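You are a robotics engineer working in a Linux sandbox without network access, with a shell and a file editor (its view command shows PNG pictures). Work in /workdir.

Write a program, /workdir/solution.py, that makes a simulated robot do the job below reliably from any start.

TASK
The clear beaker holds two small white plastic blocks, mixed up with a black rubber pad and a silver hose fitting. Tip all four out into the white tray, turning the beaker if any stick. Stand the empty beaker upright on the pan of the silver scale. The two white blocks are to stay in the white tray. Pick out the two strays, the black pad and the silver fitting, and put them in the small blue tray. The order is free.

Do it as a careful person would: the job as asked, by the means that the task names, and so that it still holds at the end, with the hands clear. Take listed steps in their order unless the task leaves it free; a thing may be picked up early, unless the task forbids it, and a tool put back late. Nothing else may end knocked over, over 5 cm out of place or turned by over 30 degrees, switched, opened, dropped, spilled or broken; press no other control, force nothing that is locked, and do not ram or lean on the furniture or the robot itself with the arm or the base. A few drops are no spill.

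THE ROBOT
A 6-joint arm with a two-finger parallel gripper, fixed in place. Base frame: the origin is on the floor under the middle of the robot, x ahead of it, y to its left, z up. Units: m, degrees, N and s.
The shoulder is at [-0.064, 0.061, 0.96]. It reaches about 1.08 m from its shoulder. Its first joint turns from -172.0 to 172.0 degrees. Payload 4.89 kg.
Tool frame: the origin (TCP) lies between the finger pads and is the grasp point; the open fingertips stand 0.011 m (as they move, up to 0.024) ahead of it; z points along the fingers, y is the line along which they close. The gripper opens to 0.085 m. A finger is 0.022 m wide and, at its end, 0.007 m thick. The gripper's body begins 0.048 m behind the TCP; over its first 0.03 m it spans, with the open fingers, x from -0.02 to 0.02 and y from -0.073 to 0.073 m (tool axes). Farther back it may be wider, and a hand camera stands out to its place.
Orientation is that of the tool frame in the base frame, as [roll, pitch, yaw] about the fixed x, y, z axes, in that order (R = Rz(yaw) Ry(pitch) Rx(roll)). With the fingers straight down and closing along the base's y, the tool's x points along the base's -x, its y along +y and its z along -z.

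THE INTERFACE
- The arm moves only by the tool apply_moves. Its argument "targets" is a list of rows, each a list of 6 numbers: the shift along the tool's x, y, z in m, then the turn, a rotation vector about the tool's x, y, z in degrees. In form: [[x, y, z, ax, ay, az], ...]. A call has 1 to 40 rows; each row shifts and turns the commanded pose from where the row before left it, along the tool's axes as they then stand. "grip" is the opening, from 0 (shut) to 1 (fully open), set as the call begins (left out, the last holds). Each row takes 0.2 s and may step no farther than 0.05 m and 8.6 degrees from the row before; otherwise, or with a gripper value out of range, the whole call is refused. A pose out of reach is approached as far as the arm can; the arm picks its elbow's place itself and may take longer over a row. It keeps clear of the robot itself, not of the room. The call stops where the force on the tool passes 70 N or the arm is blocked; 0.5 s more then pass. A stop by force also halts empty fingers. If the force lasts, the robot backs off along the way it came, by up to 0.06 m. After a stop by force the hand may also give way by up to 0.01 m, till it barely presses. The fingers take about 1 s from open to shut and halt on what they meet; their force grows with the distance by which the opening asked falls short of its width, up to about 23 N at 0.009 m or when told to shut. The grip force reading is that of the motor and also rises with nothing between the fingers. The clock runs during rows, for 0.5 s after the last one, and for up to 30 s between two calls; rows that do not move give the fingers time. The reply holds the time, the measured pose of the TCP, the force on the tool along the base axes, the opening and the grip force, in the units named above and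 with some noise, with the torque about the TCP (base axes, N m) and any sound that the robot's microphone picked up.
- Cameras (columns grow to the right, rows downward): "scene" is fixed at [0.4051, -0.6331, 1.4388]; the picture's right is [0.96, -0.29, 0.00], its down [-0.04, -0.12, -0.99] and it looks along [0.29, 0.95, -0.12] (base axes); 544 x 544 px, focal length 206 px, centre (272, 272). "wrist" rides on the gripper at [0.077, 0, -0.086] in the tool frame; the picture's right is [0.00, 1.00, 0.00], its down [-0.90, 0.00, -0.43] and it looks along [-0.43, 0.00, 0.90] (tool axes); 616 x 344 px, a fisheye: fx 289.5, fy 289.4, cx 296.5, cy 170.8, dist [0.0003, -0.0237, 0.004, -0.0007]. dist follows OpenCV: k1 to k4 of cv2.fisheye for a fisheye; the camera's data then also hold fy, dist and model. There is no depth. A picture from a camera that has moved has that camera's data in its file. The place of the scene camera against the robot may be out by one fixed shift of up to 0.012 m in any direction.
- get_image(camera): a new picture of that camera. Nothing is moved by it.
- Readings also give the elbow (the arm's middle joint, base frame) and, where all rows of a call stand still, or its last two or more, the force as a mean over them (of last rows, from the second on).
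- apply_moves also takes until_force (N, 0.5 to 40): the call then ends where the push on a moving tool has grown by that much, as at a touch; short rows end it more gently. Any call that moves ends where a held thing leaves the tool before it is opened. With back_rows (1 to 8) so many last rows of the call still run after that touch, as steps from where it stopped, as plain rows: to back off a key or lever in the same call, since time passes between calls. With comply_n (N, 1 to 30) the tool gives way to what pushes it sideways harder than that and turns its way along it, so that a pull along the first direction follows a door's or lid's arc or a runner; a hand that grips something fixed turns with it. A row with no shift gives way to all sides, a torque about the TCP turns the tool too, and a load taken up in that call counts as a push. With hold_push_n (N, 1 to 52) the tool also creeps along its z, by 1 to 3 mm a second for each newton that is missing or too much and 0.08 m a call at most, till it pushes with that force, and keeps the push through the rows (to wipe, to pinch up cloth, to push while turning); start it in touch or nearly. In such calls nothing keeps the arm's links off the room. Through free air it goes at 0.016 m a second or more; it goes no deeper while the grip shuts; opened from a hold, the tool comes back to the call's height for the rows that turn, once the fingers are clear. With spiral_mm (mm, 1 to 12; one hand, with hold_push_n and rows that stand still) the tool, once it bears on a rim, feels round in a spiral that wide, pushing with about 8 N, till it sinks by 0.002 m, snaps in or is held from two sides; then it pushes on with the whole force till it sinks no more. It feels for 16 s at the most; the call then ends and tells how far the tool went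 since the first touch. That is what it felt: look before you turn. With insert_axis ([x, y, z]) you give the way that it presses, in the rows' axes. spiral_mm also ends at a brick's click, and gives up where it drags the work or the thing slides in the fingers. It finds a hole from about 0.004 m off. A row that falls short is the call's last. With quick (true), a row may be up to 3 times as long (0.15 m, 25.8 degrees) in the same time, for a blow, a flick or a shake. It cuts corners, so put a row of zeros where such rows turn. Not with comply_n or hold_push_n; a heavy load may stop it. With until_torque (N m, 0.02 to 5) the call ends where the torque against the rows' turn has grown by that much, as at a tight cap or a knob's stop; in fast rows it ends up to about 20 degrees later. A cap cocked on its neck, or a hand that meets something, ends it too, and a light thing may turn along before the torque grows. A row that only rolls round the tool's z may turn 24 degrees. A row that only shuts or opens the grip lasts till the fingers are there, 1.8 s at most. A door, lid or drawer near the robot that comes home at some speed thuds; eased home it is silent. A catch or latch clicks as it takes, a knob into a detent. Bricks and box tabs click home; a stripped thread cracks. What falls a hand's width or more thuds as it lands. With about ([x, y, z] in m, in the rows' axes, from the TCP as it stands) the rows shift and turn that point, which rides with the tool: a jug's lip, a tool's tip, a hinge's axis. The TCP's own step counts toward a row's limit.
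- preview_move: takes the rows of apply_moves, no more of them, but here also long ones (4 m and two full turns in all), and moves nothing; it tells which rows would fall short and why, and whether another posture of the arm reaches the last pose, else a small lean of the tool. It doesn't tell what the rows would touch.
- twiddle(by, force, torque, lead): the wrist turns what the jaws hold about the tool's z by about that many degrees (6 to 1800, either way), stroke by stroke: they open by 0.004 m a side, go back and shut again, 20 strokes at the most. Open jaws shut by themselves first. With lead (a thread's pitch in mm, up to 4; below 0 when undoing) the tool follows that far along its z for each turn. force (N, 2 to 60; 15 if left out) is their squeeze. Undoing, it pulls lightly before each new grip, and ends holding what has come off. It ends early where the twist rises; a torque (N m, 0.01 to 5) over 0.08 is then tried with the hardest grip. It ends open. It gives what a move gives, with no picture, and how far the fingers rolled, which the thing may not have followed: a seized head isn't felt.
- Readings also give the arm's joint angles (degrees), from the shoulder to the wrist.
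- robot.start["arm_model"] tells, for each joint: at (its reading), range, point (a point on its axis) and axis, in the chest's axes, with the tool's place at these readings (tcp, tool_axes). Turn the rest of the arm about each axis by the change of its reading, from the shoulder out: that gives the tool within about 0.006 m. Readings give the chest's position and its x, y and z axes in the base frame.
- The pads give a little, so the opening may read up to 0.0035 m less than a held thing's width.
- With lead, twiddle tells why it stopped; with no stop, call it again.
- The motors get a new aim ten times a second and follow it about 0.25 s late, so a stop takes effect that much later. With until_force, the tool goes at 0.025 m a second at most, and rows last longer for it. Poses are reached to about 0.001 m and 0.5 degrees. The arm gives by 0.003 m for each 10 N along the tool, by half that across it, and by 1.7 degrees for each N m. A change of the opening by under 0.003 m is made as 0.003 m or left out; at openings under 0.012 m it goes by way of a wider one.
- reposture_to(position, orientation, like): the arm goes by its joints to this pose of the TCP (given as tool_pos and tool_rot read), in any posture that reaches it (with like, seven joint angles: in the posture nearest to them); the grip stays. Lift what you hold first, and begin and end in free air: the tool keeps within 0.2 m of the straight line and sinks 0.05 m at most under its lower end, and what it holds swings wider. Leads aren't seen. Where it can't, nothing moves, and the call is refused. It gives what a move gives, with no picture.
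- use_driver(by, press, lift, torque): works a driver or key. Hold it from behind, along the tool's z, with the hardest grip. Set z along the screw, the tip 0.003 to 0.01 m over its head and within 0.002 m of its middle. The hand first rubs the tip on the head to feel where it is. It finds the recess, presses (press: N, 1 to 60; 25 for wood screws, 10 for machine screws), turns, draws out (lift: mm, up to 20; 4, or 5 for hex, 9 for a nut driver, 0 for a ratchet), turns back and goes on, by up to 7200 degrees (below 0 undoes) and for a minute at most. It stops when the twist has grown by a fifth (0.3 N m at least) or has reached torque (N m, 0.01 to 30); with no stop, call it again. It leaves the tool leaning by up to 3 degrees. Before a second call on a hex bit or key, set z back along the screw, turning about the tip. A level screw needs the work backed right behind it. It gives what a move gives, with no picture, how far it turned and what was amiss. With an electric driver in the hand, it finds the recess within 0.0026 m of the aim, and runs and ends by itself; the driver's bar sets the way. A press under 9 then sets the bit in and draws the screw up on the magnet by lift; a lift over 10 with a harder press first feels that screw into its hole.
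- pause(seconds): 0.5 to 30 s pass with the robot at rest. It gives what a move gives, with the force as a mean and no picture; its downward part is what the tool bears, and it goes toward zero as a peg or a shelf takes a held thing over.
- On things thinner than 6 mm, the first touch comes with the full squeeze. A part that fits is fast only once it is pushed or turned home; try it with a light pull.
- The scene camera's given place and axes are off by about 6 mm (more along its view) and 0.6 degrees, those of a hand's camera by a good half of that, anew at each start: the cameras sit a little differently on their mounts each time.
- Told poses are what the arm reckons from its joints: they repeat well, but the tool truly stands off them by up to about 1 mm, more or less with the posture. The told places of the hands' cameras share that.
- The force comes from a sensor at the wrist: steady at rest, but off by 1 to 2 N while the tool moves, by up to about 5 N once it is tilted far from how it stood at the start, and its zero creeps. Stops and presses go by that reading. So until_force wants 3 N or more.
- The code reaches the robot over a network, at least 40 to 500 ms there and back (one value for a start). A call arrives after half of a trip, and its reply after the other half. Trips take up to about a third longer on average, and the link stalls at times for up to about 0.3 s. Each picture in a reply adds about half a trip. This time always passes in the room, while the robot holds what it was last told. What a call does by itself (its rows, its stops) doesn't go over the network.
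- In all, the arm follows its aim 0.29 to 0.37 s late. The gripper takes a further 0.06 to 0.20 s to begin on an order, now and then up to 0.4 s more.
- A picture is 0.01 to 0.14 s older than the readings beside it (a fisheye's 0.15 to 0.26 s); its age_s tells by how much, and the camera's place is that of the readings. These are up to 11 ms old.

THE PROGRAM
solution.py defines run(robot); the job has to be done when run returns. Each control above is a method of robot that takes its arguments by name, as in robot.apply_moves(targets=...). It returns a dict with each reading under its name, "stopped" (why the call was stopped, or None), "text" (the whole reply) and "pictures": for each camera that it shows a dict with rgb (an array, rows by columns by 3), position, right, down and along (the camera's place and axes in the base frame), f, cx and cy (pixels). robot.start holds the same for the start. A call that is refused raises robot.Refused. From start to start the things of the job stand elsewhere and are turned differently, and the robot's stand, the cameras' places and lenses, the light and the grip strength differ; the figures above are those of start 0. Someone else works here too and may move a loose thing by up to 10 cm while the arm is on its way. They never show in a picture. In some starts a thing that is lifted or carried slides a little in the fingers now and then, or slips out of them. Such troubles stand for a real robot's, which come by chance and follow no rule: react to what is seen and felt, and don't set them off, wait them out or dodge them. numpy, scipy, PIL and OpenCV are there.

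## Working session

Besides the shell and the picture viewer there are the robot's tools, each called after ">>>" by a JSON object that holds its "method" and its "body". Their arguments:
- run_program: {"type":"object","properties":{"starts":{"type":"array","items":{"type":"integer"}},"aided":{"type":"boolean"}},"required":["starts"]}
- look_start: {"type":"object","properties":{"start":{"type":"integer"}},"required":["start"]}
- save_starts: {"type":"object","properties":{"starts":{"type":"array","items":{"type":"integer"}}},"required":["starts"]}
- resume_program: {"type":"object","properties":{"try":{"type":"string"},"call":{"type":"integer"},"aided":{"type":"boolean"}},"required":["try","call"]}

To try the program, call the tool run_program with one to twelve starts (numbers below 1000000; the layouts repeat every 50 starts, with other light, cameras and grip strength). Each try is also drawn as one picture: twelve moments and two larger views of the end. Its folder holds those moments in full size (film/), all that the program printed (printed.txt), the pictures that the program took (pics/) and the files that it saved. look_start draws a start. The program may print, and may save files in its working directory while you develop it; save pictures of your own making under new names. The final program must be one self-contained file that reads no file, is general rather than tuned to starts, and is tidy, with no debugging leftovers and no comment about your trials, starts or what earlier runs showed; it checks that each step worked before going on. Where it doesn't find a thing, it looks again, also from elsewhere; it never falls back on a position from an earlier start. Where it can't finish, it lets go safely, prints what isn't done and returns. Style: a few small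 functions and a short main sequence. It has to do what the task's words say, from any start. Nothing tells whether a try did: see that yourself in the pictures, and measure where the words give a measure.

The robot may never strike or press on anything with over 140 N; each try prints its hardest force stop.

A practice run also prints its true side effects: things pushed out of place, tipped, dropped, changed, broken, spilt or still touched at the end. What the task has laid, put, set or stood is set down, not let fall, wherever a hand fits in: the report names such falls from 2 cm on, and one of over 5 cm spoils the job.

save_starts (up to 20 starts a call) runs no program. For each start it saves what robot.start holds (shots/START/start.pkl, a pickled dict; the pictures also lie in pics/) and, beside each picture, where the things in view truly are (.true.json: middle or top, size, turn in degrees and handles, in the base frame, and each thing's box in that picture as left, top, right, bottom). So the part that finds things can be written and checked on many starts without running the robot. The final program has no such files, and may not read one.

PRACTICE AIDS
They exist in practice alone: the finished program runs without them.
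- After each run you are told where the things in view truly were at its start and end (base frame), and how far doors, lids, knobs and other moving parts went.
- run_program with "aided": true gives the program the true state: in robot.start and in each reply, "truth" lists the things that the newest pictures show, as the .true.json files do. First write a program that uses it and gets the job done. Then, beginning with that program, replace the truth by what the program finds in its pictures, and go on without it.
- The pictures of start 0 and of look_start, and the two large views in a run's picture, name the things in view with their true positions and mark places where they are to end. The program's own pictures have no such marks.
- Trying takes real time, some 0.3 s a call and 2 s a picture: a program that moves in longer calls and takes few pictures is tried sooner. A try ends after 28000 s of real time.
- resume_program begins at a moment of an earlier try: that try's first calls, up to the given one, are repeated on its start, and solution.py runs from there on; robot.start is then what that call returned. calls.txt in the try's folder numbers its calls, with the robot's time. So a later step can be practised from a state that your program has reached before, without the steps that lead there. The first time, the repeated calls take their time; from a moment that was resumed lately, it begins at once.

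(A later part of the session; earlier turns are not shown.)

```bash
cd /workdir; ls; wc -l src/*.py; cat build.sh
```

```text
base.py
build.sh
dev.py
ev.py
exp1.py
exp2.py
exp3.py
harness.py
kin.py
lsheet.py
mkres.py
pics
probe.py
resume.py
runs
see.py
sheet.py
shots
solution.py
src
start0
t2.py
t_b3.py
t_bl.py
t_blk.py
t_blk2.py
t_blk3.py
t_blob.py
t_block.py
t_blue.py
t_blue2.py
t_bset.py
t_c2.py
t_close.py
t_cres.py
t_cues.py
t_dr.py
t_drag.py
t_end.py
t_glass.py
t_hand.py
t_head.py
t_hex.py
t_hold.py
t_land.py
t_light.py
t_lost.py
t_moved.py
t_obl.py
t_parts.py
t_plan.py
t_plan2.py
t_pour.py
t_s2.py
t_scale.py
t_scale_set.py
t_sim.py
t_sim2.py
t_slip.py
t_survey.py
t_survey2.py
t_survey3.py
t_sw.py
t_tr.py
t_w.py
t_x.py
tab.py
test_drag.py
tmp
  141 src/a_arm.py
   71 src/b_see.py
  164 src/c_shapes.py
  171 src/d_parts.py
  116 src/e_eye.py
  135 src/f_beaker.py
  155 src/g_strays.py
   33 src/h_main.py
  986 total
#!/bin/bash
# build.sh final | dev | assist
cd /workdir; cat src/[a-z]_*.py > solution.py
[ "$1" = dev ] && { echo "ASSIST=False" >> solution.py; cat harness.py >> solution.py; }
[ "$1" = assist ] && { echo "ASSIST=True" >> solution.py; cat harness.py >> solution.py; }
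python -c "import solution" && wc -l solution.py
```

```bash
cd /workdir; cat src/a_*.py src/b_*.py src/c_*.py src/d_*.py
```

```text
"""Tip a beaker out into the white tray, stand it on the scale and move the two strays to the blue tray.

Spots on the bench are complex numbers x + iy in the base frame; lengths are in m, angles in degrees.
"""
from collections import Counter, namedtuple
from contextlib import suppress

import cv2
import numpy as np
from scipy import ndimage, optimize
from scipy.spatial.transform import Rotation

BENCH = 0.8
PAN = BENCH + 0.018
TRAY_FLOOR = BENCH + 0.004
OPEN = 0.085
CAMERA = (0.0768, 0, -0.0859)

# The tool leans from straight down toward its heading; at roll 0 the camera trails behind it.
Pose = namedtuple("Pose", "spot z heading lean roll", defaults=(0, 0))


class Trouble(Exception):
    """A step did not work."""


def cis(angle):
    return np.exp(1j * np.radians(angle))


def wrap(angle, period=360):
    return (angle + period / 2) % period - period / 2


def frame(pose):
    turn = Rotation.from_euler("ZYZ", [pose.heading, 180 - pose.lean, pose.roll], degrees=True)
    return np.array([pose.spot.real, pose.spot.imag, pose.z]), turn


def placing(point, pose):
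    """The tool pose that brings a point of the tool frame, not the TCP, to the pose's place."""
    x, y, z = frame(pose)[1].apply(point)
    return pose._replace(spot=pose.spot - complex(x, y), z=pose.z - z)


def raised(pose, height, shift=0):
    return pose._replace(spot=pose.spot + shift, z=pose.z + height)


# ---------------------------------------------------------------- moving

class Arm:
    def __init__(self, robot):
        self.robot, self.reading = robot, robot.start
        self.column = complex(*robot.start["arm_model"]["point"][0][:2])
        self.shoulder = robot.start["chest position"][2]
        (x, y, z), joints = robot.start["tool_pos"], robot.start["joint angles"]
        heading = self.bearing(complex(x, y))
        self.pose = Pose(complex(x, y), z, heading, 0, heading + joints[-1] - joints[0])
        self.taken = None  # the pose at which the small part in the fingers was picked up

    @property
    def width(self):
        return self.reading["width"]

    @property
    def has_beaker(self):
        return 0.05 < self.width < 0.08

    def measured(self):
        return np.array(self.reading["tool_pos"]), Rotation.from_euler("xyz", self.reading["tool_rot"], degrees=True)

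    def bearing(self, spot):
        return np.angle(spot - self.column, deg=True)

    def radius(self, spot):
        return abs(spot - self.column)

    def least_lean(self, poses):
        """The first of these poses at which the arm is not stretched straight."""
        for pose in poses:
            wrist = placing((0, 0, 0.242), pose)
            if np.hypot(self.radius(wrist.spot) - 0.1, wrist.z - self.shoulder) < 0.8:
                return pose
        raise Trouble("it is out of reach")

    def path(self, poses, pace):
        """Small steps through the poses, on arcs round the robot's column."""
        def polar(pose):
            return np.array([self.radius(pose.spot), self.bearing(pose.spot), *pose[1:]])
        steps = [self.pose]
        for pose in poses:
            a, b = polar(steps[-1]), polar(pose)
            d = abs(b - a)
            length = np.linalg.norm([d[0], max(a[0], b[0]) * np.radians(d[1]), d[2]])
            count = int(max(length / 0.04, d[3:].sum() / 7.5) / pace) + 1
            steps += [Pose(self.column + r * cis(t), *rest) for r, t, *rest in np.linspace(a, b, count + 1)[1:]]
        return steps

    def rows(self, steps):
        frames = [self.measured(), *map(frame, steps)]
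        return [[*r.inv().apply(q - p).tolist(), *(r.inv() * s).as_rotvec(degrees=True).tolist()]
                for (p, r), (q, s) in zip(frames, frames[1:])]

    def reaches(self, poses):
        return "every row is in reach" in self.robot.preview_move(targets=self.rows(self.path(poses, 4))[:40])["text"]

    def follow(self, steps, **options):
        """Runs the steps and tells whether the tool got to the last one."""
        rows = self.rows(steps)
        for first in range(0, len(rows), 40):
            self.reading = self.robot.apply_moves(targets=rows[first:first + 40], **options)
            if self.reading["stopped"]:
                break
        position, turn = self.measured()
        misses = [np.linalg.norm(p - position) + 0.3 * (turn.inv() * r).magnitude() for p, r in map(frame, steps)]
        arrived = not self.reading["stopped"] and misses[-1] < 0.015
        nearest = steps[int(np.argmin(misses))]
        self.pose = steps[-1] if arrived else nearest._replace(spot=complex(*position[:2]), z=position[2])
        return arrived

    def go(self, *poses, pace=1.0):
        if not self.follow(self.path(poses, pace)):
            raise Trouble(self.reading["stopped"] or "the arm fell short")

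    def feel(self, *poses, pace=0.07):
        """Creeps through the poses; False if a touch ended the move."""
        return self.follow(self.path(poses, pace), until_force=4)

    def travel(self, pose, height=None):
        """Up to a clear height, across and down; a small part is carried just over the white tray's rim."""
        height = height or BENCH + (0.072 if self.width < 0.05 else 0.17)
        self.go(*(p._replace(z=max(p.z, height)) for p in (self.pose, pose)), pose)

    def grip(self, width):
        self.reading = self.robot.apply_moves(targets=[[0] * 6], grip=float(np.clip(width / OPEN, 0, 1)))
        self.taken = None

    def picture(self):
        self.reading = self.robot.apply_moves(targets=[[0] * 6])
        return self.robot.get_image(camera="wrist")["pictures"]["wrist"]


# ---------------------------------------------------------------- seeing

def smooth(image, sigma):
    return cv2.GaussianBlur(image, (0, 0), sigma)


def disc(radius):
    size = 2 * round(radius) + 1
    return cv2.getStructuringElement(cv2.MORPH_ELLIPSE, (size, size))


def balanced(rgb):
    """The picture without its colour cast; what is overexposed stays white."""
    usable = rgb[(rgb.min(2) > 50) & (rgb.max(2) < 250)]
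    neutral = rgb / np.median(usable / usable.mean(1, keepdims=True), 0)
    return np.where(rgb < 250, neutral, neutral.max(2, keepdims=True))


class View:
    """A picture of the hand camera; shift corrects the camera's place, clear marks the usable pixels."""

    def __init__(self, picture, shift, clear=None):
        self.lens, self.rgb, self.clear = picture, balanced(np.float32(picture["rgb"])), clear
        self.axes = np.array([picture["right"], picture["down"], picture["along"]])
        self.origin = np.array(picture["position"]) + shift @ self.axes

    def pixels(self, points):
        x, y, z = np.moveaxis((points - self.origin) @ self.axes.T, -1, 0)
        r = np.hypot(x, y) + 1e-9
        angle = np.arctan2(r, z)
        scale = angle * np.polyval([*self.lens["dist"][::-1], 1], np.minimum(angle, 1.5) ** 2) / r
        return np.float32([self.lens["cx"] + self.lens["f"] * scale * x, self.lens["cy"] + self.lens["fy"] * scale * y])

    def flat(self, points):
        """The colours at a grid of points, and which of the points are in view."""
        u, v = self.pixels(points)
        rgb = cv2.remap(self.rgb, u, v, cv2.INTER_CUBIC, borderMode=cv2.BORDER_REPLICATE).clip(0)
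        return rgb, cv2.remap(np.float32(self.clear), u, v, cv2.INTER_LINEAR) > 0.99


def finger_mask(light):
    dark = ndimage.binary_opening(light < 0.6 * np.median(light[150:190, 150:450]), iterations=2)
    labels = ndimage.label(dark)[0]
    return ndimage.binary_fill_holes(dark & np.isin(labels, labels[-1]))


def fingertip(light, mask, columns):
    """The pixel of a fingertip's inner corner; the columns run outward over that finger."""
    def fall(profile):
        drops = np.maximum(-np.diff(profile), 0) ** 2 + 1e-9
        return np.average(np.arange(len(drops)) + 0.5, weights=drops)
    light, mask = light[:, columns], mask[:, columns]
    top = np.argmax(mask.sum(1) >= 8)
    row = top - 5 + fall(light[top - 5:top + 6, np.flatnonzero(mask[top + 1])[2:-2]].mean(1))
    rows = np.arange(top + 4, top + 22)
    inner = [k - 4 + fall(light[r, k - 4:k + 5]) for r, k in zip(rows, np.argmax(mask[rows], 1))]
    return columns[0] + (columns[1] - columns[0]) * np.polyval(np.polyfit(rows, inner, 1), row), row


def calibrate(pictures, position, turn):
    """The camera's shift on its mount and its free pixels, from the open fingers in these pictures."""
    light = smooth(np.float32(np.max([p["rgb"].mean(2) for p in pictures], 0)), 0.7)
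    mask = finger_mask(light)
    middle = round(pictures[-1]["cx"])
    seen = np.transpose([fingertip(light, mask, middle + side * np.arange(60, 140)) for side in (-1, 1)])
    tips = position + turn.apply([[0.009, -OPEN / 2, 0.011], [0.009, OPEN / 2, 0.011]])
    fit = optimize.least_squares(lambda s: np.float64(View(pictures[-1], s - 0.1).pixels(tips) - seen).ravel(),
                                 np.full(3, 0.1), diff_step=1e-3)
    return fit.x - 0.1, ~ndimage.binary_dilation(mask, iterations=3)


# Features of a flattened picture. Those with a direction are complex numbers along the normal;
# where its sign means nothing, the normal is squared.

def shade(rgb):
    return np.log(rgb.mean(2) + 20)


def blueness(rgb):
    return (rgb[..., 2] - rgb[..., 0]) / (rgb[..., 2] + rgb[..., 0] + 30)


def slope(image, cell, faint):
    image = smooth(image, max(0.8, 0.0007 / cell))
    rise = (cv2.Sobel(image, -1, 1, 0) + 1j * cv2.Sobel(image, -1, 0, 1)) / 8
    return rise / np.hypot(abs(rise), faint)


def lines(image, cell, width):
    """Bright lines up to this wide."""
    image = smooth(image, max(0.5, 0.15 * width / cell))
    thin = cv2.morphologyEx(image, cv2.MORPH_TOPHAT, disc(max(2, width / cell)))
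    thin = smooth(thin, max(0.8, 0.3 * width / cell))
    xx, yy, xy = (cv2.Sobel(thin, -1, *order) for order in ((2, 0), (0, 2), (1, 1)))
    normal = yy - xx - 2j * xy
    return normal / (abs(normal) + 1e-6) * thin ** 2 / (thin ** 2 + 0.03 ** 2) * (xx + yy < 0)


def patches(image, cell, width, low, high):
    """Patches up to this wide, from 0 where they stand out by low to 1 where they do by high."""
    image = smooth(image, max(0.6, 0.0005 / cell))
    size = 2 * round(width / cell / 2) + 1
    return np.clip((cv2.morphologyEx(image, cv2.MORPH_TOPHAT, np.ones((size, size))) - low) / (high - low), 0, 1)


def plain(rgb, cell):
    """Where no dark or coloured patch is near; thin lines don't count."""
    image = cv2.morphologyEx(np.log(rgb.min(2) + 20), cv2.MORPH_CLOSE, disc(0.004 / cell))
    return 1 - cv2.dilate(patches(-image, cell, 0.05, 0.3, 0.6), disc(0.03 / cell))


FEATURES = {  # name: (power of the normal, function of the picture and its cell size)
    "pale": (0, lambda rgb, cell: (rgb.min(2) > 70) & (np.ptp(rgb, axis=2) < 0.3 * rgb.max(2))),
    "glare": (0, lambda rgb, cell: rgb.min(2) > 245),
    "plain": (0, plain),
    "blue": (0, lambda rgb, cell: (blueness(rgb) > 0.18) & (rgb[..., 2] > 100)),
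    "black": (0, lambda rgb, cell: patches(-shade(rgb), cell, 0.024, 0.3, 0.8)),
    "collar": (0, lambda rgb, cell: patches(blueness(rgb), cell, 0.016, 0.1, 0.25)),
    "mark": (0, lambda rgb, cell: patches(-shade(rgb), cell, 0.024, 0.05, 0.3)),
    "blank": (0, lambda rgb, cell: 1 - patches(-shade(rgb), cell, 0.024, 0.05, 0.3)),
    "bright edge": (1, lambda rgb, cell: slope(shade(rgb), cell, 0.005)),
    "dark edge": (1, lambda rgb, cell: slope(-shade(rgb), cell, 0.04)),
    "edge": (2, lambda rgb, cell: slope(shade(rgb), cell, 0.012) ** 2),
    "blue edge": (1, lambda rgb, cell: slope(blueness(rgb), cell, 0.02)),
    "dark line": (2, lambda rgb, cell: lines(-shade(rgb), cell, 0.004)),
    "bright line": (2, lambda rgb, cell: lines(shade(rgb), cell, 0.005)),
}


def outline(length, width, radius, centre=0):
    """Points round a rectangle with rounded corners, and their inward normals."""
    a, b, points, normals = length / 2 - radius, width / 2 - radius, [], []
    for k, corner in enumerate([a + 1j * b, -a + 1j * b, -a - 1j * b, a - 1j * b]):
        arc = cis(90 * (k + np.linspace(0, 1, int(radius / 0.0007) + 1, endpoint=False)))
        side, out = np.arange(0, 2 * (a, b)[k % 2], 0.001), 1j ** (k + 1)
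        points += [corner + radius * arc, corner + out * (radius + 1j * side)]
        normals += [-arc, np.full(len(side), -out)]
    return centre + np.concatenate(points), np.concatenate(normals)


def area(length, width, radius=0, centre=0):
    """Points that fill a rectangle with rounded corners; their normals mean nothing."""
    step = max(0.001, min(length, width) / 16)
    x, y = np.meshgrid(*(np.linspace(step - size, size - step, round(size / step)) / 2 for size in (length, width)))
    inside = np.hypot(np.maximum(abs(x) - length / 2 + radius, 0), np.maximum(abs(y) - width / 2 + radius, 0)) <= radius
    return centre + (x + 1j * y)[inside], np.ones(inside.sum())


# A shape lies at a height over its ground, looks the same again after a turn by its period, and shows
# each of its cues: (feature, points, normals, the mean support that counts as full). Fingers keep off its body.
Shape = namedtuple("Shape", "name height period cues body", defaults=[None])
Found = namedtuple("Found", "spot yaw score shape ground", defaults=[BENCH])

BEAKER = Shape("beaker", 0.094, 1, [
    ("dark line", *outline(0.069, 0.069, 0.0345), 1), ("pale", *area(0.069, 0.069, 0.0345), 0.6)])
WHITE_TRAY = Shape("white tray", 0.035, 180, [
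    ("bright line", *outline(0.136, 0.116, 0.008), 1), ("edge", *outline(0.132, 0.112, 0.006), 0.5),
    ("pale", *area(0.136, 0.116), 0.75)], np.r_[outline(0.134, 0.114, 0.004)[0], outline(0.14, 0.12, 0.004)[0]])
BLUE_TRAY = Shape("blue tray", 0.012, 180, [
    ("blue edge", *outline(0.06, 0.1, 0.008), 1), ("blue", *area(0.06, 0.1), 0.6)], outline(0.06, 0.1, 0.004)[0])
SCALE = Shape("scale", 0.018, 360, [
    ("edge", *outline(0.167, 0.217, 0.018), 1), ("pale", *area(0.167, 0.217), 0.75),
    ("plain", *area(0.1, 0.1, 0, 0.005j), 0.9),
    ("mark", *area(0.026, 0.016, 0, 0.007 - 0.086j), 0.33),  # the display's digits
    ("blank", *area(0.008, 0.024, 0, 0.035 - 0.086j), 0.9),
    ("mark", *area(0.016, 0.016, 0.008, 0.055 - 0.086j), 0.6)])  # the tare button


def evidence(views, features, centre, count, cell, z):
    """Feature maps of a level square round the centre, each point taken from its nearest views."""
    steps = np.arange(-count, count + 1) * cell
    x, y = np.meshgrid(centre.real + steps, centre.imag + steps)
    points = np.dstack([x, y, np.full_like(x, z)])
    sums, weights = dict.fromkeys(features, 0), 1e-9
    for view in views:
        rgb, seen = view.flat(points)
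        weight = ndimage.minimum_filter(seen, 5) / np.sum((points - view.origin) ** 2, -1) ** 6
        weights = weights + weight
        for name in features:
            sums[name] = sums[name] + weight * FEATURES[name][1](rgb, cell)
    return x + 1j * y, {name: np.complex64(sums[name] / weights) for name in features}


def turned(cue, yaw, cell):
    feature, points, normals, full = cue
    return points * cis(yaw) / cell, (normals * cis(yaw)) ** FEATURES[feature][0] / (len(points) * full)


def score_map(maps, shape, yaw, cell, margin):
    score = 1
    for cue in shape.cues:
        offsets, weights = turned(cue, yaw, cell)
        kernel = np.zeros((2 * margin + 1, 2 * margin + 1), np.complex64)
        np.add.at(kernel, (np.int32(offsets.imag + margin + 0.5), np.int32(offsets.real + margin + 0.5)), weights)
        support = sum(cv2.filter2D(part(maps[cue[0]]).copy(), -1, smooth(part(kernel).copy(), 0.6))
                      for part in (np.real, np.imag) if part(kernel).any())
        score = score * np.clip(support, 0, 1)
    return score


def refine(maps, shape, column, row, yaw, cell):
    """The best pose near this one (in cells and degrees), and its score."""
    def misfit(pose):
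        score = 1
        for cue in shape.cues:
            offsets, weights = turned(cue, pose[2], cell)
            values = ndimage.map_coordinates(maps[cue[0]], [pose[1] + offsets.imag, pose[0] + offsets.real], order=1)
            score *= np.clip(np.vdot(weights, values).real, 0, 1)
        return -score
    start = np.array([column, row, yaw], float)
    fit = optimize.minimize(misfit, start, method="Nelder-Mead",
                            options={"initial_simplex": [start, *(start + np.diag([1, 1, 2]))], "xatol": 0.05})
    return *fit.x, -fit.fun


def best_first(sights):
    return sorted(sights, key=lambda found: -found.score)


def match(views, shape, centre, radius, cell, ground=BENCH, allowed=lambda spots: True):
    """The likeliest places of a shape within the radius round the centre, the best first."""
    size = max(abs(cue[1]).max() for cue in shape.cues)
    margin = int(size / cell) + 3
    spots, maps = evidence(views, {cue[0] for cue in shape.cues}, centre, int(radius / cell) + margin, cell,
                           ground + shape.height)
    best, yaws, within = np.zeros(spots.shape), np.zeros(spots.shape), (abs(spots - centre) < radius) & allowed(spots)
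    for yaw in np.arange(0, shape.period, np.clip(0.4 / size, 3, 12)):
        score = score_map(maps, shape, yaw, cell, margin) * within
        yaws[score > best], best = yaw, np.maximum(best, score)
    peaks = np.argwhere((best == ndimage.maximum_filter(best, margin)) & (best > 0))
    fits = [refine(maps, shape, column, row, yaws[row, column], cell)
            for row, column in sorted(peaks, key=lambda peak: -best[tuple(peak)])[:6]]
    return best_first(Found(spots[0, 0] + cell * complex(x, y), yaw, score, shape, ground) for x, y, yaw, score in fits)


# The small parts, lying and standing. The x of a lying stray runs along its axis. A fitting that stands
# on its collar shows as a faint hexagon from above, and as a crescent of that collar from the side.
# Of a block in glare only the corner on its shaded side shows.
ROUND, UPRIGHT = area(0.014, 0.014, 0.007), area(0.017, 0.017, 0.0085)[0]
FLAT, ARC = 0.007 + 1j * np.linspace(-0.003, 0.003, 7), cis(np.linspace(-70, 70, 21))
HEXAGON = [("edge", np.r_[FLAT, -FLAT] * cis(angle), np.full(14, cis(angle)), 1.15) for angle in (0, 60, 120)]
CRESCENT = [("collar", 0.0055 * ARC, ARC, 0.8), ("dark edge", 0.007 * ARC, -ARC, 1),
            ("pale", *area(0.004, 0.008, 0, -0.005), 1.5)]
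SIDE = 0.0085 + 1j * np.linspace(-0.008, 0.008, 17)
CORNER = [("dark edge", np.r_[SIDE, 1j * SIDE], np.repeat([1, 1j], 17), 0.68), ("glare", *area(0.017, 0.017), 1.12)]
FITTING = [
    Shape("fitting", 0.007, 360,
          [("collar", *area(0.003, 0.012, 0, 0.01), 0.6), ("black", *area(0.01, 0.011, 0, 0.003), 0.8),
           ("dark edge", *outline(0.014, 0.0125, 0.001, 0.0045), 1)], area(0.0235, 0.0165)[0]),
    Shape("fitting", 0.023, 1, [("collar", *area(0.013, 0.013, 0.0065), 1)], UPRIGHT),
    Shape("fitting", 0.023, 60, [*HEXAGON, ("pale", *ROUND, 0.9)], UPRIGHT),
    Shape("fitting", 0.001, 360, CRESCENT, UPRIGHT)]
PAD = [
    Shape("pad", 0.006, 360,
          [("black", *area(0.008, 0.013, 0.002), 1), ("dark edge", *outline(0.009, 0.014, 0.002), 1),
           ("edge", *outline(0.02, 0.004, 0.001, 0.0155), 0.6)],
          np.r_[area(0.01, 0.015, 0.002)[0], area(0.021, 0.004, 0, 0.015)[0]]),
    Shape("pad", 0.009, 1, [("black", *ROUND, 1.1), ("dark edge", *outline(0.014, 0.014, 0.007), 1.2)],
          area(0.015, 0.015, 0.0075)[0])]
BLOCK = [
    *(Shape("block", height, 180, [("bright edge", *outline(*size, 0.0005), 1), ("pale", *area(*size), 1)],
            area(*np.add(size, 0.001))[0]) for height, size in ((0.010, (0.018, 0.016)), (0.017, (0.017, 0.010)))),
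    Shape("block", 0.011, 360, CORNER, area(0.019, 0.019)[0])]
KINDS = {"fitting": (FITTING, 0.35), "pad": (PAD, 0.5), "block": (BLOCK, 0.77)}  # with the least score
INSIDE = 0.066 + 0.056j  # half the length and width of the white tray's floor


def footprint(part):
    return part.spot + part.shape.body * cis(part.yaw)


def is_upright(part):
    return part.shape.body is UPRIGHT or part.shape.period == 1


def box_distance(points, half):
    """How far points lie outside a box round the origin; below 0 inside it."""
    x, y = abs(points.real) - half.real, abs(points.imag) - half.imag
    return np.hypot(np.maximum(x, 0), np.maximum(y, 0)) + np.minimum(np.maximum(x, y), 0)


def within(thing, points):
    """Points in a thing's own frame."""
    return (points - thing.spot) / cis(thing.yaw)


def room_in(tray, points):
    return -box_distance(within(tray, points), INSIDE)


def lacking(names, parts):
    return list((Counter(names) - Counter(part.shape.name for part in parts)).elements())


def candidates(view, name, centre, radius, *where):
    """Where a small part may be, however it lies or stands; the likeliest first."""
    shapes, least = KINDS[name]
    return best_first(part for shape in shapes for part in match([view], shape, centre, radius, 0.0006, *where)
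                      if part.score > least)


def parts_in(view, tray, names, known=()):
    """The known parts, and as many of the other named ones as show in the white tray."""
    parts = list(known)
    for name in dict.fromkeys(lacking(names, known)):
        for part in candidates(view, name, tray.spot, 0.085, TRAY_FLOOR, lambda spots: room_in(tray, spots) > 0.002):
            free = all(abs(footprint(other) - part.spot).min() > 0.002 for other in parts)
            if name in lacking(names, parts) and free and room_in(tray, footprint(part)).min() > -0.004:
                parts.append(part)
    return parts


def covered_in(view, tray):
    """The patches of the blue tray's floor that something covers, each as the spots of its square millimetres."""
    spots = tray.spot + np.add.outer(np.arange(-44, 45) * 1j, np.arange(-24, 25)) * 0.001 * cis(tray.yaw)
    rgb = view.flat(np.dstack([spots.real, spots.imag, np.full(spots.shape, TRAY_FLOOR + 0.005)]))[0]
    red, green, blue = np.moveaxis(rgb, -1, 0)
    grey, dark = blueness(rgb) < 0.6 * np.median(blueness(rgb)), blue < 0.45 * np.median(blue)
    teal = (green - red) / (abs(blue - red) + 1)
    covered = ndimage.binary_opening(grey | dark | (teal > np.median(teal) + 0.075))
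    labels, count = ndimage.label(ndimage.binary_dilation(covered, iterations=2))
    return [patch for label in range(count) if len(patch := spots[covered & (labels == label + 1)]) > 80]


# ---------------------------------------------------------------- choosing a grip or a drag

FINGER = 0.012 + 0.011j  # its thickness above the very tip, and half its width
STROKE = 0.025  # the length of a drag
STEM = Shape("pad", 0.03, 1, [], area(0.004, 0.004, 0.002)[0])
Grip = namedtuple("Grip", "merit spot angle width opening height part")
Drag = namedtuple("Drag", "spot angle closing opening", defaults=[0])


def obstacles_for(part, things, tall=False):
    return np.concatenate([footprint(thing) for thing in things
                           if thing is not part and (not tall or thing.shape.height > 0.015 or is_upright(thing))])


def pinches(part, obstacles, height):
    """Ways to pinch a part with the fingertips at this height; the merit is about the room that they have."""
    body = footprint(part) - part.spot
    for angle in part.yaw + np.arange(0, 180, 6):
        own, others = body / cis(angle), (obstacles - part.spot) / cis(angle)
        skew = 0 if is_upright(part) else abs(np.sin(np.radians(2 * (angle - part.yaw))))
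        for aside in np.linspace(-0.024, 0.024, 33):
            between, held = (own.real[abs(own.imag - aside) < reach] for reach in (0.0125, 0.005))
            if not len(held) or np.ptp(held) < 0.9 * np.ptp(between):
                continue
            middle, width = complex((between.min() + between.max()) / 2, aside), np.ptp(between)
            flaws = 0.1 * abs(aside) + 0.15 * (width - 0.014) + 0.002 * skew + 0.12 * (height - 0.002)
            for gap in (0.002, 0.003, 0.0045):
                room = box_distance(others - middle, FINGER + width / 2 + gap).min()
                yield Grip(min(room, gap) + 0.1 * min(room, 0.01) - flaws, part.spot + middle * cis(angle), angle,
                           width, width + 2 * gap, height, part)


def grips(part, things):
    """All grips on a part, the best first; a standing pad can be taken by its stem, over the flat things."""
    choices = list(pinches(part, obstacles_for(part, things), 0.002))
    if part.shape is PAD[1]:
        choices += pinches(part._replace(shape=STEM), obstacles_for(part, things, tall=True), 0.018)
    return sorted(choices, key=lambda grip: -grip.merit)


def best_grips(parts, things, least):
    """The best grip on each of the parts that has a good enough one."""
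    best = [grips(part, things)[0] for part in parts]
    return sorted((grip for grip in best if grip.merit > least), key=lambda grip: -grip.merit)


def free_spot(grip, parts, tray):
    """Where in the tray the fingers can set a part down, as far as may be from the other parts."""
    others = np.array([part.spot for part in parts if part is not grip.part])
    spots = [spot for spot in tray.spot + area(0.08, 0.06)[0] * cis(tray.yaw)
             if box_distance((footprint(tray) - spot) / cis(grip.angle), FINGER + grip.width / 2 + 0.006).min() > 0.005]
    return max(spots, key=lambda spot: abs(others - spot).min())


def rolls(fitting, obstacles, angle):
    """Ways to roll a lying fitting with a fingertip on its round end only, for it would slip on the hexagon."""
    for along, opening in ((0.007, 0), (-0.0075, 0.016)):
        for spot in fitting.spot + along * cis(fitting.yaw) + np.arange(-0.005, 0.009, 0.001) * cis(angle):
            if box_distance((obstacles - spot) / cis(fitting.yaw), FINGER + opening / 2).min() > 0.0005:
                yield Drag(spot, angle, fitting.yaw, opening)


def off_walls(tray, spot):
    """The nearest spot at which the shut fingers keep clear of the white tray's walls."""
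    local, limit = within(tray, spot), INSIDE - FINGER - 0.002 - 0.002j
    clipped = complex(np.clip(local.real, -limit.real, limit.real), np.clip(local.imag, -limit.imag, limit.imag))
    return tray.spot + clipped * cis(tray.yaw)


def drags(part, things, tray):
    """Ways to draw a part toward the tray's middle by its top, first the way that it rolls."""
    start, local = off_walls(tray, part.spot), within(tray, part.spot)
    inward = np.angle(tray.spot - part.spot, deg=True)
    rolling = inward if is_upright(part) else inward + wrap(part.yaw + 90 - inward, 180)
    angles = [np.angle(off_walls(tray, start + STROKE * cis(angle)) - start, deg=True)
              for angle in (rolling, inward, inward + 45, inward - 45)]
    if part.shape is FITTING[0]:
        yield from list(rolls(part, obstacles_for(part, things, tall=True), angles[0]))[:1]
    along_wall = tray.yaw + 90 * (INSIDE.real - abs(local.real) < INSIDE.imag - abs(local.imag))
    yield from (Drag(start, angle, along_wall) for angle in angles)
```

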